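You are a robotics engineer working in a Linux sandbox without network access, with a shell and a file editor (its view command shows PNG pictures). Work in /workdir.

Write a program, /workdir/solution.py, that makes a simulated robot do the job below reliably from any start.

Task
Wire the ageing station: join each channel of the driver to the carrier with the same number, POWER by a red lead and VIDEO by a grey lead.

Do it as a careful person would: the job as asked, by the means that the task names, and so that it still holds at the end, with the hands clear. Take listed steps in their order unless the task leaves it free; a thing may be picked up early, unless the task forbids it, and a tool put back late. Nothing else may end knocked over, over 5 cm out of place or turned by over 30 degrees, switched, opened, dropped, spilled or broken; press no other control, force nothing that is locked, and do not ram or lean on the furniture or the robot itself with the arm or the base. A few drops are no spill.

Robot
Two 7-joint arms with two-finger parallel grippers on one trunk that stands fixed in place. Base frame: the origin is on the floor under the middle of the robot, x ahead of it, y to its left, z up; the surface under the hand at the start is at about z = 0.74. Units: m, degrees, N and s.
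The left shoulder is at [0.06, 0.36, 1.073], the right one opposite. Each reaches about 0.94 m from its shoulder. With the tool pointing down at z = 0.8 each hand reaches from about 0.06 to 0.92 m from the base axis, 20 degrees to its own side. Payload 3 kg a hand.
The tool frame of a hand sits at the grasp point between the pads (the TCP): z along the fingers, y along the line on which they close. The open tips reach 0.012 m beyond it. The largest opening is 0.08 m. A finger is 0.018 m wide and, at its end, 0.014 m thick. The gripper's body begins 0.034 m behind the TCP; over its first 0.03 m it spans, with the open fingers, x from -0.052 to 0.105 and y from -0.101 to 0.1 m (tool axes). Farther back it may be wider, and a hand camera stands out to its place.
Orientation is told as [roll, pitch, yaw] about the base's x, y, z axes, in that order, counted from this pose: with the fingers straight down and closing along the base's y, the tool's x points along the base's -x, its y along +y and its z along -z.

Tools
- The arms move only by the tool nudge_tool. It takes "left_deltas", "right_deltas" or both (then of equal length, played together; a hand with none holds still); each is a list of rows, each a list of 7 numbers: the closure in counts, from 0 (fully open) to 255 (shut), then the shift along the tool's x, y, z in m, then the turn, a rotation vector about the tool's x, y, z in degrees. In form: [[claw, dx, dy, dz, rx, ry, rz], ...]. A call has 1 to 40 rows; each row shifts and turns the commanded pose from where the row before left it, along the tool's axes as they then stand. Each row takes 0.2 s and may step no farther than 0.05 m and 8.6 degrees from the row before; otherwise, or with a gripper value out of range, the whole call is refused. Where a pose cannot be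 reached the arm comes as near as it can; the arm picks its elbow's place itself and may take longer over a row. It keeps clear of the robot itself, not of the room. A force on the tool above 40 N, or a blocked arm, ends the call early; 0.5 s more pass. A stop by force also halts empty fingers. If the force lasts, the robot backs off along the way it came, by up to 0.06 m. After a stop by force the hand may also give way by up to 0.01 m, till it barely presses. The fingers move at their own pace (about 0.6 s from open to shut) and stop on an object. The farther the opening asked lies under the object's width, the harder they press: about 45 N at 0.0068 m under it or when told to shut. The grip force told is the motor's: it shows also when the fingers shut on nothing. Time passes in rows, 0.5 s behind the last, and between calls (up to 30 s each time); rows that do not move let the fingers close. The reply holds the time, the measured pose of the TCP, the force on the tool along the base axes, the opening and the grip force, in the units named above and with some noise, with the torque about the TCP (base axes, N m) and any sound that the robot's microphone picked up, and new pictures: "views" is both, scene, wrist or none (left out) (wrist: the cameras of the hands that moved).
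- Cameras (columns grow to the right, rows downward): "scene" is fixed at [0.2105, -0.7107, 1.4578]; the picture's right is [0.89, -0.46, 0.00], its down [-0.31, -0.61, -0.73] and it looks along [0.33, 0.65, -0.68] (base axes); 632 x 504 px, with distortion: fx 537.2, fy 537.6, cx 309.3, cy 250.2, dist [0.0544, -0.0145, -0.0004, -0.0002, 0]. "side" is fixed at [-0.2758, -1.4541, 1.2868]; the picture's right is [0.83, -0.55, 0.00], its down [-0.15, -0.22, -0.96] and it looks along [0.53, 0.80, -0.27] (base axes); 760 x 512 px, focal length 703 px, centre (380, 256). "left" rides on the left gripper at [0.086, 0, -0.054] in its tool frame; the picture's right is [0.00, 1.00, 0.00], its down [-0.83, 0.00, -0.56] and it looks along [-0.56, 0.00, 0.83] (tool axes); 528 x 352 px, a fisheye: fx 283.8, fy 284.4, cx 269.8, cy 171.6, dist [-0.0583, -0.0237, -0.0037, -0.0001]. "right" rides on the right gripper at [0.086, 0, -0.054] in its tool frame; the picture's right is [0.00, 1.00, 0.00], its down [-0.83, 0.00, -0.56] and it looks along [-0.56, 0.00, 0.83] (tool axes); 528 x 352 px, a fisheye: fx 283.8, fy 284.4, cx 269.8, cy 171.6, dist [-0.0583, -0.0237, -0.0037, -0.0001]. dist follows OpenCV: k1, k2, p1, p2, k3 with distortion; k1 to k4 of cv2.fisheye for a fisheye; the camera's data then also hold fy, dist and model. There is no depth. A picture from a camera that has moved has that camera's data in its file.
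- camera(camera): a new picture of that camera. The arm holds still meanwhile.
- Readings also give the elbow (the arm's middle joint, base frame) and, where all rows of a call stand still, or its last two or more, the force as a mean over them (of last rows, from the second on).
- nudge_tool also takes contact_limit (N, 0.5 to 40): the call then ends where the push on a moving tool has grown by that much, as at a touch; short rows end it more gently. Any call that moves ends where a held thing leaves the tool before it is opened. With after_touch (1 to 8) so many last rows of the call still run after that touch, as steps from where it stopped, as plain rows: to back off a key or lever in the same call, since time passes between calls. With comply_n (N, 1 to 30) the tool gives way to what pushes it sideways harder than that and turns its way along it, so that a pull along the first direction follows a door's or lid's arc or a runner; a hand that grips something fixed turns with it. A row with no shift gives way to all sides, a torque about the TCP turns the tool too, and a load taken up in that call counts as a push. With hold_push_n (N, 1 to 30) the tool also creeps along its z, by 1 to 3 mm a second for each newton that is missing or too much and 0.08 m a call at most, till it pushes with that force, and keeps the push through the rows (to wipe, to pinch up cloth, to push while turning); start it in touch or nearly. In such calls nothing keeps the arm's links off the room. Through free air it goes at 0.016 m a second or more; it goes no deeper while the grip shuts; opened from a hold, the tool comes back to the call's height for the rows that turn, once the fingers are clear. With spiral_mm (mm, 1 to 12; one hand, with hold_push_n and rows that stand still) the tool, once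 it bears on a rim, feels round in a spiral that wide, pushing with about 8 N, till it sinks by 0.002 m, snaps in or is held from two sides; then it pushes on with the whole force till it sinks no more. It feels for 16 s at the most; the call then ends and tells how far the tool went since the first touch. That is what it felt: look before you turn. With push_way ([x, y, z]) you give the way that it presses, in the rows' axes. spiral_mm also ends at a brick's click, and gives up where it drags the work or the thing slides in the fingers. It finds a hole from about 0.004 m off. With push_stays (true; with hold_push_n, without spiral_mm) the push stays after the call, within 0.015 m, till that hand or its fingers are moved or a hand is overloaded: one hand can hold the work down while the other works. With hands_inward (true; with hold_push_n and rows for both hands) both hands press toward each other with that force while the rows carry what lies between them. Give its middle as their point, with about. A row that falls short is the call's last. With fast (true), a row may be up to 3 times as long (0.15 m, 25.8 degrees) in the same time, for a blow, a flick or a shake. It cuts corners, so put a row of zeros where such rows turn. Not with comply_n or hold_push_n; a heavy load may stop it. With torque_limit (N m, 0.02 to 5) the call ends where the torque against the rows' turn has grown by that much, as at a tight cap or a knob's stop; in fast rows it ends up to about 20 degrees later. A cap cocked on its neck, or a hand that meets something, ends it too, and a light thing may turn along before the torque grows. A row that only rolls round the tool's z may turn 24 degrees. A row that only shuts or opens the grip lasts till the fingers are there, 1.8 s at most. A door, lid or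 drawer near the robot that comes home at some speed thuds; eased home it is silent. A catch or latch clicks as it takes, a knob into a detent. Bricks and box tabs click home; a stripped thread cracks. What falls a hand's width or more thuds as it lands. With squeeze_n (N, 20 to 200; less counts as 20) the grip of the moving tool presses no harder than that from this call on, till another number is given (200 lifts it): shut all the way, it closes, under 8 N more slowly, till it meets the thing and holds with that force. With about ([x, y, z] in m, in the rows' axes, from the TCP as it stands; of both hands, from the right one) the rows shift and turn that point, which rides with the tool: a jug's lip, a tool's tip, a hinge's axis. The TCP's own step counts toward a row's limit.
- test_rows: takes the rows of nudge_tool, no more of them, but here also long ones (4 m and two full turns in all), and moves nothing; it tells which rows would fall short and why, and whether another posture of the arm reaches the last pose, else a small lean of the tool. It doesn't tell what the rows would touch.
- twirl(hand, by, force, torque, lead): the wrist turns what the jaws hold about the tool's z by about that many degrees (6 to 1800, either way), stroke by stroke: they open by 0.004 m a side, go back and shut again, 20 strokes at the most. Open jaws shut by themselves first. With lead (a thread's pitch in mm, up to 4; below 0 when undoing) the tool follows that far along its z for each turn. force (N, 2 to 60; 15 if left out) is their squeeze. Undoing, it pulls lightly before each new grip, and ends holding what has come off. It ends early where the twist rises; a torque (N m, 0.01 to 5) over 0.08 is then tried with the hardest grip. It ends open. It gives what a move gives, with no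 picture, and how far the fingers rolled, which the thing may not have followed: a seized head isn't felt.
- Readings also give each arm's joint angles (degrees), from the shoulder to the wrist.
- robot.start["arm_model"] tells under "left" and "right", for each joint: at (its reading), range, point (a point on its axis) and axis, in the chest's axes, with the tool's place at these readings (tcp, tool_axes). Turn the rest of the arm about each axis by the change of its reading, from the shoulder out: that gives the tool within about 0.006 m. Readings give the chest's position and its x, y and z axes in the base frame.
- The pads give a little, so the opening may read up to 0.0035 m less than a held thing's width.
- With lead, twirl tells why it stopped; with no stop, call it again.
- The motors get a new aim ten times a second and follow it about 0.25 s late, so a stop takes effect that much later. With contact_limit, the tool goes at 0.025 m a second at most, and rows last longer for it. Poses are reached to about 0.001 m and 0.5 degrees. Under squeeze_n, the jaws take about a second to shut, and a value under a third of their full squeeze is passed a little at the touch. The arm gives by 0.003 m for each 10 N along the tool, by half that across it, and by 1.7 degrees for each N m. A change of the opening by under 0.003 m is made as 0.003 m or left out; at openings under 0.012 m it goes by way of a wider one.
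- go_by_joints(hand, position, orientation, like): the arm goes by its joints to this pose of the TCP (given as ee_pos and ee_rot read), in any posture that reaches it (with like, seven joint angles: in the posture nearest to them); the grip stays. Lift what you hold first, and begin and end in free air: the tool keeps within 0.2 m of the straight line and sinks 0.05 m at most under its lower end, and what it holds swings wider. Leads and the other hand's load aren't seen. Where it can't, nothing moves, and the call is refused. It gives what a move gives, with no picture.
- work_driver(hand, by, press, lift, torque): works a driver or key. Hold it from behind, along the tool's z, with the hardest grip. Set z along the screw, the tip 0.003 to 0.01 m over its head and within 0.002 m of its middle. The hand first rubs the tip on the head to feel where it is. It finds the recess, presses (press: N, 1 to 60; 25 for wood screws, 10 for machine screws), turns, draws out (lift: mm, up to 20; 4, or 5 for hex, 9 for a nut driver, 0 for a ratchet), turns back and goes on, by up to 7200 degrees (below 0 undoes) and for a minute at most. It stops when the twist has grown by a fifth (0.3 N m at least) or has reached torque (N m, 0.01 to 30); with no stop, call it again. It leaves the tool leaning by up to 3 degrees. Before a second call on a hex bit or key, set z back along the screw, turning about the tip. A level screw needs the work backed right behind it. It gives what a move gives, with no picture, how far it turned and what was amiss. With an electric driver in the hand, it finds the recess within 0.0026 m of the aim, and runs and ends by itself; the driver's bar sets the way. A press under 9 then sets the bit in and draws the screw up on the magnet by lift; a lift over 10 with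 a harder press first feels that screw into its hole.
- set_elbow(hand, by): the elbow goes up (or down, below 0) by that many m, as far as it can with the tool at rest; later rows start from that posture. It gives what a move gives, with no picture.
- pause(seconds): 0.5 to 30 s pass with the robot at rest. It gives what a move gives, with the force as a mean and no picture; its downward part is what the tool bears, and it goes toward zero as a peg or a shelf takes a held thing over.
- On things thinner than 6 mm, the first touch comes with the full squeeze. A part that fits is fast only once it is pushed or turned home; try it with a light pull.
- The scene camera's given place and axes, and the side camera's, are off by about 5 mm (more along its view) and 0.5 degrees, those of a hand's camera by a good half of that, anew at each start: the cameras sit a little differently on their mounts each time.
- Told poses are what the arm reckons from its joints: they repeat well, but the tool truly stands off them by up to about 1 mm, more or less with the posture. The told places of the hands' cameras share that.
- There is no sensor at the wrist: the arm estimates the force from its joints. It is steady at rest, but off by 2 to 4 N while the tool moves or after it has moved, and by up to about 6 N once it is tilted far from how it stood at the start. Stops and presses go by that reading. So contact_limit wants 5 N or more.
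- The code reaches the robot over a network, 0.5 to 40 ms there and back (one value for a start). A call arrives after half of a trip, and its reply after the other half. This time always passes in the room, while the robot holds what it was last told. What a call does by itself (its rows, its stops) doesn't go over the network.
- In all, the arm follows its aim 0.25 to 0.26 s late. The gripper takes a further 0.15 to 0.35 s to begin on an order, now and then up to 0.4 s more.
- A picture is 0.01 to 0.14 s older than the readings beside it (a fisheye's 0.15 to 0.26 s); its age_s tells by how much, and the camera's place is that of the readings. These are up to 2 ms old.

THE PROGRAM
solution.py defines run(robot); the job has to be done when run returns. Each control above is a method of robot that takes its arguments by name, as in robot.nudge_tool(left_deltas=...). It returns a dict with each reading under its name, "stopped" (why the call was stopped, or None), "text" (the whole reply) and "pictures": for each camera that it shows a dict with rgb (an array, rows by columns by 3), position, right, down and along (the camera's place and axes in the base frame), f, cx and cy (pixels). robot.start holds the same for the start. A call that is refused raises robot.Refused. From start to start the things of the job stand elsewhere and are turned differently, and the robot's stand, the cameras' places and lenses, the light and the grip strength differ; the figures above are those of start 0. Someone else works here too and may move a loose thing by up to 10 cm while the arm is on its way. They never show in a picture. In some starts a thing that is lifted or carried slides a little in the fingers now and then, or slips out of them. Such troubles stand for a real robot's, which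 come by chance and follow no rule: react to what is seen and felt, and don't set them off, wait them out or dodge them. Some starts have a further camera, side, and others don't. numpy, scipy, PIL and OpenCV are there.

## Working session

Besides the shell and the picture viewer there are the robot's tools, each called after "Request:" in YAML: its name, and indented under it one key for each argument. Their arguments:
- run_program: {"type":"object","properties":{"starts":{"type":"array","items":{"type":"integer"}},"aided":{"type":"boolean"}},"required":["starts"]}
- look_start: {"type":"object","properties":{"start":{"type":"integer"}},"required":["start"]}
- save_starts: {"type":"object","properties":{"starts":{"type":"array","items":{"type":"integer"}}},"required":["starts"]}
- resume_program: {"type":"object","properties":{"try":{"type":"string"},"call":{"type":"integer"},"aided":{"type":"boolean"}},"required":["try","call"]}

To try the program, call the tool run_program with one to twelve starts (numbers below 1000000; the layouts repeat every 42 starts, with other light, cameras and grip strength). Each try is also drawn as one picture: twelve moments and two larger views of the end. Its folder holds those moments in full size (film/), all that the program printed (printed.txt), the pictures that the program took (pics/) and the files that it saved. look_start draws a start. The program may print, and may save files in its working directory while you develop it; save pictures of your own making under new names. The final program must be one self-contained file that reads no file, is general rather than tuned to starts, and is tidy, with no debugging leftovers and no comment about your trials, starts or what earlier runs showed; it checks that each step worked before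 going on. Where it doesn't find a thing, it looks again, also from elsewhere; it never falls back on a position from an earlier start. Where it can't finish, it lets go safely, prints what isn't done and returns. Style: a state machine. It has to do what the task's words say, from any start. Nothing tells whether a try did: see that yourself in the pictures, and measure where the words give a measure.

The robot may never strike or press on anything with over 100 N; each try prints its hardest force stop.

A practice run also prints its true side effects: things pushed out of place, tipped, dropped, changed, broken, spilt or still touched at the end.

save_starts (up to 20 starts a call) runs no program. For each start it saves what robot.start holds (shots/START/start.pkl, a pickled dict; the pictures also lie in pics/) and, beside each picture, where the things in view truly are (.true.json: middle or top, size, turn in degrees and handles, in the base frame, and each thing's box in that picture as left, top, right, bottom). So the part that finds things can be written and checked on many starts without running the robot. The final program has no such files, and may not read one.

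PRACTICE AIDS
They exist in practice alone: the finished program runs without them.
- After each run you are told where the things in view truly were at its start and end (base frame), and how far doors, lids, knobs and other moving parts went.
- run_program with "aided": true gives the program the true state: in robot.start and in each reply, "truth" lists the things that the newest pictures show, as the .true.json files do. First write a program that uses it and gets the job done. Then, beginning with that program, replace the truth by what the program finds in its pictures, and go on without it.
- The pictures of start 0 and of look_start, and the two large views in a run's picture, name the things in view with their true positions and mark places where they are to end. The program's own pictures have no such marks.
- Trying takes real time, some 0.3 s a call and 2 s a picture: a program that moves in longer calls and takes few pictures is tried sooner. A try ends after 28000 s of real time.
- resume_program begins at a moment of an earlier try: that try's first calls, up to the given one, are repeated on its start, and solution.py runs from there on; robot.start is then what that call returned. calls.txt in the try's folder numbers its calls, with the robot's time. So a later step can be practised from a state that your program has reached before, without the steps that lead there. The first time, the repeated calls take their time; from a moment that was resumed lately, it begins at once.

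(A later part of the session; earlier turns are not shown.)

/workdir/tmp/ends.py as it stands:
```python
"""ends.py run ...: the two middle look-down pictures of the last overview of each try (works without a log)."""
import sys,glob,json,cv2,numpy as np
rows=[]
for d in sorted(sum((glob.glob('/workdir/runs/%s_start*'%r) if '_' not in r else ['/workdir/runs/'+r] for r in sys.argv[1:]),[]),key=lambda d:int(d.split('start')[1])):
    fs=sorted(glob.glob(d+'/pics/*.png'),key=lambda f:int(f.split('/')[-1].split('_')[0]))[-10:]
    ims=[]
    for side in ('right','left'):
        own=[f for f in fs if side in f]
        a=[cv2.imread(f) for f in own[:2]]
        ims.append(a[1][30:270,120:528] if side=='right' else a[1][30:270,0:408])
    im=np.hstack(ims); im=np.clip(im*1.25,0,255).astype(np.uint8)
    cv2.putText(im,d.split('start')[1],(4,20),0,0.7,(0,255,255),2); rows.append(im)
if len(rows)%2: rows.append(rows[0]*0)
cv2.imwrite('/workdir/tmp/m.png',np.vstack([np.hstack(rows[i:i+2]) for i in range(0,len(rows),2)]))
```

Request:
run_program:
  starts: [68667,304678,64535,766541,183706,398964,577256,198942,744534,162515,786123]

```text
start 68667: the program ran to its end; ended at 1255 s after 793 calls; force stops 0; side effects: none; picture: runs/035_start68667/film.png
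truly, at the start (base frame, m): red lead middle [0.385, 0.144, 0.74]; red plug middle [0.487, 0.171, 0.746], turned -88.0 degrees; red plug middle [0.489, 0.125, 0.746], turned -88.0 degrees; red lead middle [0.451, 0.038, 0.743]; red plug middle [0.557, 0.03, 0.746], turned -107.0 degrees; red plug middle [0.544, -0.014, 0.746], turned -107.0 degrees; red lead middle [0.464, -0.15, 0.743]; red plug middle [0.57, -0.142, 0.746], turned -98.0 degrees; red plug middle [0.563, -0.188, 0.746], turned -98.0 degrees; red lead middle [0.44, -0.296, 0.744]; red plug middle [0.544, -0.316, 0.746], turned -112.0 degrees; red plug middle [0.526, -0.358, 0.746], turned -113.0 degrees; grey lead middle [0.546, 0.047, 0.744]; grey plug middle [0.651, 0.064, 0.746], turned -93.0 degrees; grey plug middle [0.649, 0.018, 0.746], turned -93.0 degrees; grey lead middle [0.486, -0.067, 0.743]
truly, at the end (base frame, m): red lead middle [0.584, 0.009, 0.762]; red plug middle [0.679, 0.094, 0.776], turned -90.0 degrees; red plug middle [0.679, -0.075, 0.776], turned -90.0 degrees; red lead middle [0.582, -0.212, 0.762]; red plug middle [0.678, -0.135, 0.776], turned -89.0 degrees; red plug middle [0.679, -0.29, 0.776], turned -90.0 degrees; red lead middle [0.594, 0.093, 0.761]; red plug middle [0.679, 0.204, 0.776], turned -89.0 degrees; red plug middle [0.679, -0.015, 0.776], turned -90.0 degrees; red lead middle [0.591, -0.289, 0.761]; red plug middle [0.678, -0.194, 0.776], turned -92.0 degrees; red plug middle [0.679, -0.4, 0.776], turned -91.0 degrees; grey lead middle [0.591, 0.058, 0.758]; grey plug middle [0.68, 0.16, 0.776], turned -90.0 degrees; grey plug middle [0.68, -0.045, 0.776], turned -91.0 degrees; grey lead middle [0.583, -0.027, 0.76]
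16 of 16 plugs are home.

start 304678: the program ran to its end; ended at 1061 s after 688 calls; force stops 0; side effects: none; picture: runs/035_start304678/film.png
truly, at the start (base frame, m): red lead middle [0.442, 0.307, 0.743]; red plug middle [0.543, 0.274, 0.746], turned -121.0 degrees; red plug middle [0.519, 0.234, 0.746], turned -121.0 degrees; red lead middle [0.493, 0.098, 0.743]; red plug middle [0.598, 0.113, 0.746], turned -95.0 degrees; red plug middle [0.594, 0.067, 0.746], turned -95.0 degrees; red lead middle [0.494, -0.141, 0.743]; red plug middle [0.584, -0.085, 0.746], turned -71.0 degrees; red plug middle [0.599, -0.129, 0.746], turned -71.0 degrees; red lead middle [0.439, -0.322, 0.743]; red plug middle [0.543, -0.297, 0.746], turned -89.0 degrees; red plug middle [0.543, -0.343, 0.746], turned -89.0 degrees; grey lead middle [0.539, 0.213, 0.743]; grey plug middle [0.644, 0.244, 0.746], turned -111.0 degrees; grey plug middle [0.628, 0.201, 0.746], turned -111.0 degrees; grey lead middle [0.531, -0.009, 0.743]
truly, at the end (base frame, m): red lead middle [0.593, 0.145, 0.763]; red plug middle [0.679, 0.254, 0.776], turned -90.0 degrees; red plug middle [0.678, 0.035, 0.775], turned -91.0 degrees; red lead middle [0.585, 0.06, 0.759]; red plug middle [0.679, 0.144, 0.776], turned -90.0 degrees; red plug middle [0.678, -0.024, 0.776], turned -93.0 degrees; red lead middle [0.583, -0.163, 0.759]; red plug middle [0.678, -0.086, 0.776], turned -87.0 degrees; red plug middle [0.679, -0.24, 0.776], turned -91.0 degrees; red lead middle [0.59, -0.247, 0.763]; red plug middle [0.678, -0.145, 0.776], turned -91.0 degrees; red plug middle [0.679, -0.35, 0.776], turned -90.0 degrees; grey lead middle [0.595, 0.098, 0.761]; grey plug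 middle [0.681, 0.21, 0.776], turned -90.0 degrees; grey plug middle [0.68, 0.005, 0.776], turned -90.0 degrees; grey lead middle [0.585, -0.193, 0.761]
16 of 16 plugs are home.

start 64535: the program ran to its end; ended at 1142 s after 721 calls; force stops 0; side effects: none; picture: runs/035_start64535/film.png
truly, at the start (base frame, m): red lead middle [0.547, 0.279, 0.743]; red plug middle [0.651, 0.301, 0.746], turned -90.0 degrees; red plug middle [0.651, 0.255, 0.746], turned -90.0 degrees; red lead middle [0.523, 0.005, 0.743]; red plug middle [0.623, 0.042, 0.746], turned -83.0 degrees; red plug middle [0.629, -0.004, 0.746], turned -83.0 degrees; red lead middle [0.486, -0.172, 0.743]; red plug middle [0.584, -0.132, 0.746], turned -80.0 degrees; red plug middle [0.592, -0.177, 0.746], turned -80.0 degrees; red lead middle [0.505, -0.327, 0.744]; red plug middle [0.611, -0.339, 0.746], turned -104.0 degrees; red plug middle [0.595, -0.382, 0.746], turned -109.0 degrees; grey lead middle [0.514, 0.104, 0.743]; grey plug middle [0.62, 0.123, 0.746], turned -92.0 degrees; grey plug middle [0.618, 0.077, 0.746], turned -92.0 degrees; grey lead middle [0.533, -0.067, 0.743]
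truly, at the end (base frame, m): red lead middle [0.593, 0.094, 0.765]; red plug middle [0.679, 0.204, 0.776], turned -90.0 degrees; red plug middle [0.679, -0.015, 0.776], turned -90.0 degrees; red lead middle [0.588, 0.02, 0.759]; red plug middle [0.679, 0.094, 0.776], turned -90.0 degrees; red plug middle [0.678, -0.074, 0.776], turned -93.0 degrees; red lead middle [0.583, -0.214, 0.759]; red plug middle [0.678, -0.136, 0.776], turned -87.0 degrees; red plug middle [0.679, -0.29, 0.776], turned -90.0 degrees; red lead middle [0.59, -0.298, 0.762]; red plug middle [0.679, -0.195, 0.776], turned -90.0 degrees; red plug middle [0.679, -0.4, 0.776], turned -90.0 degrees; grey lead middle [0.591, 0.05, 0.762]; grey plug middle [0.68, 0.159, 0.776], turned -89.0 degrees; grey plug middle [0.68, -0.046, 0.776], turned -89.0 degrees; grey lead middle [0.585, -0.242, 0.76]
16 of 16 plugs are home.

start 766541: the program ran to its end; ended at 1288 s after 800 calls; force stops 0; side effects: none; picture: runs/035_start766541/film.png
truly, at the start (base frame, m): red lead middle [0.484, 0.227, 0.743]; red plug middle [0.581, 0.27, 0.746], turned -79.0 degrees; red plug middle [0.59, 0.225, 0.746], turned -79.0 degrees; red lead middle [0.588, 0.057, 0.743]; red plug middle [0.692, 0.079, 0.746], turned -91.0 degrees; red plug middle [0.692, 0.033, 0.746], turned -91.0 degrees; red lead middle [0.527, -0.113, 0.743]; red plug middle [0.632, -0.1, 0.746], turned -96.0 degrees; red plug middle [0.628, -0.146, 0.746], turned -96.0 degrees; red lead middle [0.513, -0.326, 0.746]; red plug middle [0.598, -0.263, 0.746], turned -67.0 degrees; red plug middle [0.617, -0.306, 0.746], turned -66.0 degrees; grey lead middle [0.565, 0.135, 0.743]; grey plug middle [0.656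, 0.193, 0.746], turned -70.0 degrees; grey plug middle [0.672, 0.15, 0.746], turned -70.0 degrees; grey lead middle [0.583, -0.033, 0.743]
truly, at the end (base frame, m): red lead middle [0.634, 0.059, 0.762]; red plug middle [0.729, 0.144, 0.776], turned -90.0 degrees; red plug middle [0.729, -0.025, 0.776], turned -90.0 degrees; red lead middle [0.643, 0.138, 0.763]; red plug middle [0.729, 0.254, 0.776], turned -89.0 degrees; red plug middle [0.728, 0.036, 0.776], turned -92.0 degrees; red lead middle [0.633, -0.162, 0.759]; red plug middle [0.728, -0.084, 0.776], turned -92.0 degrees; red plug middle [0.729, -0.24, 0.776], turned -90.0 degrees; red lead middle [0.64, -0.248, 0.758]; red plug middle [0.728, -0.146, 0.776], turned -87.0 degrees; red plug middle [0.728, -0.349, 0.776], turned -93.0 degrees; grey lead middle [0.643, 0.116, 0.761]; grey plug middle [0.73, 0.21, 0.776], turned -90.0 degrees; grey plug middle [0.73, 0.006, 0.776], turned -92.0 degrees; grey lead middle [0.633, 0.019, 0.759]
16 of 16 plugs are home.

start 183706: the program ran to its end; ended at 1202 s after 759 calls; force stops 0; side effects: none; picture: runs/035_start183706/film.png
truly, at the start (base frame, m): red lead middle [0.573, 0.238, 0.744]; red plug middle [0.672, 0.278, 0.746], turned -81.0 degrees; red plug middle [0.679, 0.231, 0.746], turned -81.0 degrees; red lead middle [0.61, 0.072, 0.743]; red plug middle [0.709, 0.11, 0.746], turned -82.0 degrees; red plug middle [0.715, 0.065, 0.746], turned -82.0 degrees; red lead middle [0.642, -0.099, 0.743]; red plug middle [0.748, -0.1, 0.746], turned -103.0 degrees; red plug middle [0.738, -0.145, 0.746], turned -103.0 degrees; red lead middle [0.524, -0.268, 0.743]; red plug middle [0.63, -0.28, 0.746], turned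 -109.0 degrees; red plug middle [0.614, -0.324, 0.746], turned -109.0 degrees; grey lead middle [0.638, 0.203, 0.743]; grey plug middle [0.746, 0.21, 0.746], turned -96.0 degrees; grey plug middle [0.738, 0.165, 0.746], turned -99.0 degrees; grey lead middle [0.62, 0.002, 0.743]
truly, at the end (base frame, m): red lead middle [0.693, 0.144, 0.765]; red plug middle [0.779, 0.254, 0.776], turned -90.0 degrees; red plug middle [0.779, 0.035, 0.776], turned -91.0 degrees; red lead middle [0.688, 0.069, 0.76]; red plug middle [0.779, 0.144, 0.776], turned -90.0 degrees; red plug middle [0.779, -0.025, 0.776], turned -90.0 degrees; red lead middle [0.683, -0.161, 0.76]; red plug middle [0.778, -0.085, 0.776], turned -91.0 degrees; red plug middle [0.779, -0.24, 0.776], turned -90.0 degrees; red lead middle [0.69, -0.247, 0.763]; red plug middle [0.778, -0.145, 0.776], turned -90.0 degrees; red plug middle [0.779, -0.35, 0.776], turned -90.0 degrees; grey lead middle [0.691, 0.1, 0.763]; grey plug middle [0.78, 0.209, 0.776], turned -89.0 degrees; grey plug middle [0.78, 0.005, 0.776], turned -90.0 degrees; grey lead middle [0.683, 0.021, 0.759]
16 of 16 plugs are home.

start 398964: the program ran to its end; ended at 1069 s after 674 calls; force stops 0; side effects: none; picture: runs/035_start398964/film.png
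truly, at the start (base frame, m): red lead middle [0.513, 0.235, 0.742]; red plug middle [0.615, 0.265, 0.746], turned -86.0 degrees; red plug middle [0.618, 0.219, 0.746], turned -86.0 degrees; red lead middle [0.596, 0.116, 0.743]; red plug middle [0.699, 0.091, 0.746], turned -116.0 degrees; red plug middle [0.679, 0.05, 0.746], turned -116.0 degrees; red lead middle [0.559, -0.088, 0.743]; red plug middle [0.665, -0.077, 0.746], turned -96.0 degrees; red plug middle [0.66, -0.123, 0.746], turned -97.0 degrees; red lead middle [0.531, -0.262, 0.743]; red plug middle [0.629, -0.22, 0.746], turned -80.0 degrees; red plug middle [0.637, -0.266, 0.746], turned -79.0 degrees; grey lead middle [0.616, 0.197, 0.744]; grey plug middle [0.719, 0.221, 0.746], turned -88.0 degrees; grey plug middle [0.721, 0.175, 0.746], turned -88.0 degrees; grey lead middle [0.626, -0.075, 0.744]
truly, at the end (base frame, m): red lead middle [0.693, 0.144, 0.765]; red plug middle [0.779, 0.254, 0.776], turned -90.0 degrees; red plug middle [0.779, 0.035, 0.776], turned -90.0 degrees; red lead middle [0.685, 0.058, 0.759]; red plug middle [0.779, 0.144, 0.776], turned -90.0 degrees; red plug middle [0.779, -0.026, 0.776], turned -88.0 degrees; red lead middle [0.682, -0.163, 0.763]; red plug middle [0.779, -0.085, 0.776], turned -90.0 degrees; red plug middle [0.779, -0.24, 0.776], turned -90.0 degrees; red lead middle [0.69, -0.239, 0.762]; red plug middle [0.779, -0.144, 0.776], turned -91.0 degrees; red plug middle [0.778, -0.349, 0.776], turned -92.0 degrees; grey lead middle [0.69, 0.109, 0.762]; grey plug middle [0.78, 0.21, 0.776], turned -90.0 degrees; grey plug middle [0.78, 0.005, 0.776], turned -90.0 degrees; grey lead middle [0.683, 0.024, 0.76]
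16 of 16 plugs are home.

start 577256: the program ran to its end; ended at 1185 s after 736 calls; force stops 0; side effects: none; picture: runs/035_start577256/film.png
truly, at the start (base frame, m): red lead middle [0.464, 0.337, 0.743]; red plug middle [0.569, 0.326, 0.746], turned -109.0 degrees; red plug middle [0.554, 0.282, 0.746], turned -109.0 degrees; red lead middle [0.512, 0.153, 0.743]; red plug middle [0.618, 0.144, 0.746], turned -108.0 degrees; red plug middle [0.604, 0.101, 0.746], turned -108.0 degrees; red lead middle [0.583, -0.077, 0.743]; red plug middle [0.682, -0.041, 0.746], turned -83.0 degrees; red plug middle [0.688, -0.086, 0.746], turned -83.0 degrees; red lead middle [0.529, -0.228, 0.743]; red plug middle [0.635, -0.239, 0.746], turned -108.0 degrees; red plug middle [0.62, -0.283, 0.746], turned -108.0 degrees; grey lead middle [0.59, 0.331, 0.743]; grey plug middle [0.694, 0.301, 0.746], turned -119.0 degrees; grey plug middle [0.671, 0.26, 0.746], turned -119.0 degrees; grey lead middle [0.567, 0.031, 0.743]
truly, at the end (base frame, m): red lead middle [0.643, 0.194, 0.767]; red plug middle [0.729, 0.085, 0.776], turned 89.0 degrees; red plug middle [0.729, 0.304, 0.776], turned 90.0 degrees; red lead middle [0.635, 0.11, 0.761]; red plug middle [0.729, 0.194, 0.776], turned -90.0 degrees; red plug middle [0.729, 0.025, 0.776], turned -90.0 degrees; red lead middle [0.642, -0.188, 0.763]; red plug middle [0.728, -0.094, 0.776], turned -93.0 degrees; red plug middle [0.729, -0.3, 0.776], turned -91.0 degrees; red lead middle [0.632, -0.113, 0.763]; red plug middle [0.729, -0.036, 0.776], turned -88.0 degrees; red plug middle [0.729, -0.19, 0.776], turned -90.0 degrees; grey lead middle [0.64, 0.157, 0.763]; grey plug middle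 [0.73, 0.26, 0.776], turned -90.0 degrees; grey plug middle [0.73, 0.055, 0.776], turned -89.0 degrees; grey lead middle [0.633, 0.072, 0.759]
16 of 16 plugs are home.

start 198942: the program ran to its end; ended at 1048 s after 685 calls; force stops 0; side effects: none; picture: runs/035_start198942/film.png
truly, at the start (base frame, m): red lead middle [0.507, 0.304, 0.743]; red plug middle [0.606, 0.343, 0.746], turned -81.0 degrees; red plug middle [0.613, 0.298, 0.746], turned -81.0 degrees; red lead middle [0.467, 0.125, 0.744]; red plug middle [0.57, 0.141, 0.746], turned -92.0 degrees; red plug middle [0.569, 0.095, 0.746], turned -94.0 degrees; red lead middle [0.484, -0.061, 0.743]; red plug middle [0.589, -0.051, 0.746], turned -98.0 degrees; red plug middle [0.583, -0.097, 0.746], turned -98.0 degrees; red lead middle [0.5, -0.263, 0.743]; red plug middle [0.598, -0.223, 0.746], turned -80.0 degrees; red plug middle [0.605, -0.268, 0.746], turned -80.0 degrees; grey lead middle [0.443, 0.186, 0.744]; grey plug middle [0.533, 0.247, 0.746], turned -68.0 degrees; grey plug middle [0.548, 0.203, 0.746], turned -69.0 degrees; grey lead middle [0.535, 0.059, 0.743]
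truly, at the end (base frame, m): red lead middle [0.593, 0.194, 0.765]; red plug middle [0.679, 0.304, 0.776], turned -90.0 degrees; red plug middle [0.679, 0.085, 0.776], turned -90.0 degrees; red lead middle [0.585, 0.109, 0.759]; red plug middle [0.679, 0.194, 0.776], turned -89.0 degrees; red plug middle [0.678, 0.024, 0.776], turned -89.0 degrees; red lead middle [0.582, -0.115, 0.762]; red plug middle [0.678, -0.036, 0.776], turned -87.0 degrees; red plug middle [0.679, -0.19, 0.776], turned -90.0 degrees; red lead middle [0.59, -0.193, 0.762]; red plug middle [0.678, -0.095, 0.776], turned -91.0 degrees; red plug middle [0.679, -0.3, 0.776], turned -91.0 degrees; grey lead middle [0.593, 0.158, 0.761]; grey plug middle [0.681, 0.26, 0.776], turned -90.0 degrees; grey plug middle [0.68, 0.054, 0.776], turned -89.0 degrees; grey lead middle [0.583, 0.07, 0.759]
16 of 16 plugs are home.

start 744534: the program ran to its end; ended at 1193 s after 739 calls; force stops 2, the hardest at 40 N; side effects: none; picture: runs/035_start744534/film.png
truly, at the start (base frame, m): red lead middle [0.506, 0.325, 0.743]; red plug middle [0.612, 0.319, 0.746], turned -106.0 degrees; red plug middle [0.599, 0.275, 0.746], turned -106.0 degrees; red lead middle [0.413, 0.1, 0.743]; red plug middle [0.517, 0.081, 0.746], turned -113.0 degrees; red plug middle [0.499, 0.039, 0.746], turned -113.0 degrees; red lead middle [0.445, -0.173, 0.743]; red plug middle [0.528, -0.106, 0.746], turned -64.0 degrees; red plug middle [0.548, -0.149, 0.746], turned -63.0 degrees; red lead middle [0.438, -0.372, 0.744]; red plug middle [0.523, -0.303, 0.746], turned -58.0 degrees; red plug middle [0.533, -0.342, 0.746], turned -59.0 degrees; grey lead middle [0.49, 0.156, 0.743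]; grey plug middle [0.596, 0.171, 0.746], turned -95.0 degrees; grey plug middle [0.593, 0.125, 0.746], turned -95.0 degrees; grey lead middle [0.485, -0.056, 0.743]
truly, at the end (base frame, m): red lead middle [0.544, 0.144, 0.763]; red plug middle [0.629, 0.254, 0.777], turned -90.0 degrees; red plug middle [0.629, 0.035, 0.776], turned -90.0 degrees; red lead middle [0.536, 0.056, 0.759]; red plug middle [0.629, 0.144, 0.776], turned -90.0 degrees; red plug middle [0.629, -0.025, 0.776], turned -92.0 degrees; red lead middle [0.533, -0.158, 0.757]; red plug middle [0.628, -0.086, 0.776], turned -88.0 degrees; red plug middle [0.628, -0.239, 0.775], turned -92.0 degrees; red lead middle [0.541, -0.247, 0.761]; red plug middle [0.628, -0.145, 0.776], turned -91.0 degrees; red plug middle [0.629, -0.35, 0.776], turned -90.0 degrees; grey lead middle [0.541, 0.107, 0.759]; grey plug middle [0.63, 0.21, 0.776], turned -89.0 degrees; grey plug middle [0.63, 0.005, 0.776], turned -90.0 degrees; grey lead middle [0.535, -0.194, 0.759]
16 of 16 plugs are home.

start 162515: the program ran to its end; ended at 1168 s after 710 calls; force stops 0; side effects: none; picture: runs/035_start162515/film.png
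truly, at the start (base frame, m): red lead middle [0.643, 0.164, 0.743]; red plug middle [0.737, 0.213, 0.746], turned -75.0 degrees; red plug middle [0.749, 0.169, 0.746], turned -75.0 degrees; red lead middle [0.599, -0.036, 0.743]; red plug middle [0.698, 0.002, 0.746], turned -83.0 degrees; red plug middle [0.704, -0.043, 0.746], turned -83.0 degrees; red lead middle [0.621, -0.208, 0.743]; red plug middle [0.727, -0.193, 0.746], turned -94.0 degrees; red plug middle [0.722, -0.238, 0.746], turned -95.0 degrees; red lead middle [0.533, -0.287, 0.744]; red plug middle [0.636, -0.262, 0.746], turned -89.0 degrees; red plug middle [0.637, -0.308, 0.746], turned -90.0 degrees; grey lead middle [0.589, 0.034, 0.743]; grey plug middle [0.672, 0.102, 0.746], turned -62.0 degrees; grey plug middle [0.694, 0.061, 0.746], turned -62.0 degrees; grey lead middle [0.58, -0.151, 0.743]
truly, at the end (base frame, m): red lead middle [0.693, 0.044, 0.764]; red plug middle [0.779, 0.154, 0.776], turned -90.0 degrees; red plug middle [0.779, -0.065, 0.776], turned -91.0 degrees; red lead middle [0.685, -0.041, 0.759]; red plug middle [0.779, 0.044, 0.776], turned -90.0 degrees; red plug middle [0.779, -0.126, 0.776], turned -88.0 degrees; red lead middle [0.682, -0.265, 0.762]; red plug middle [0.779, -0.186, 0.776], turned -88.0 degrees; red plug middle [0.779, -0.34, 0.776], turned -90.0 degrees; red lead middle [0.69, -0.343, 0.762]; red plug middle [0.778, -0.244, 0.776], turned -92.0 degrees; red plug middle [0.779, -0.45, 0.776], turned -91.0 degrees; grey lead middle [0.69, 0.007, 0.763]; grey plug middle [0.78, 0.11, 0.776], turned -90.0 degrees; grey plug middle [0.78, -0.095, 0.776], turned -89.0 degrees; grey lead middle [0.683, -0.078, 0.76]
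16 of 16 plugs are home.

start 786123: the program ran to its end; ended at 1028 s after 686 calls; force stops 0; side effects: none; picture: runs/035_start786123/film.png
truly, at the start (base frame, m): red lead middle [0.48, 0.369, 0.743]; red plug middle [0.58, 0.333, 0.746], turned -122.0 degrees; red plug middle [0.556, 0.294, 0.746], turned -122.0 degrees; red lead middle [0.537, 0.119, 0.743]; red plug middle [0.639, 0.149, 0.746], turned -86.0 degrees; red plug middle [0.642, 0.103, 0.746], turned -86.0 degrees; red lead middle [0.538, -0.058, 0.743]; red plug middle [0.644, -0.054, 0.746], turned -100.0 degrees; red plug middle [0.636, -0.099, 0.746], turned -100.0 degrees; red lead middle [0.497, -0.264, 0.743]; red plug middle [0.6, -0.237, 0.746], turned -88.0 degrees; red plug middle [0.601, -0.283, 0.746], turned -88.0 degrees; grey lead middle [0.487, 0.237, 0.743]; grey plug middle [0.595, 0.235, 0.746], turned -104.0 degrees; grey plug middle [0.584, 0.191, 0.746], turned -104.0 degrees; grey lead middle [0.464, 0.049, 0.743]
truly, at the end (base frame, m): red lead middle [0.593, 0.194, 0.765]; red plug middle [0.679, 0.304, 0.776], turned -89.0 degrees; red plug middle [0.679, 0.085, 0.776], turned -90.0 degrees; red lead middle [0.588, 0.119, 0.76]; red plug middle [0.679, 0.194, 0.776], turned -90.0 degrees; red plug middle [0.679, 0.025, 0.776], turned -92.0 degrees; red lead middle [0.583, -0.11, 0.759]; red plug middle [0.678, -0.034, 0.776], turned -92.0 degrees; red plug middle [0.679, -0.19, 0.776], turned -90.0 degrees; red lead middle [0.593, -0.206, 0.761]; red plug middle [0.678, -0.096, 0.776], turned -87.0 degrees; red plug middle [0.679, -0.3, 0.776], turned -90.0 degrees; grey lead middle [0.591, 0.151, 0.762]; grey plug middle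 [0.68, 0.26, 0.776], turned -89.0 degrees; grey plug middle [0.68, 0.055, 0.776], turned -89.0 degrees; grey lead middle [0.582, 0.074, 0.763]
16 of 16 plugs are home.
```

```bash
cd /workdir; python3 tmp/ends.py 035
```

```text
(no output)
```

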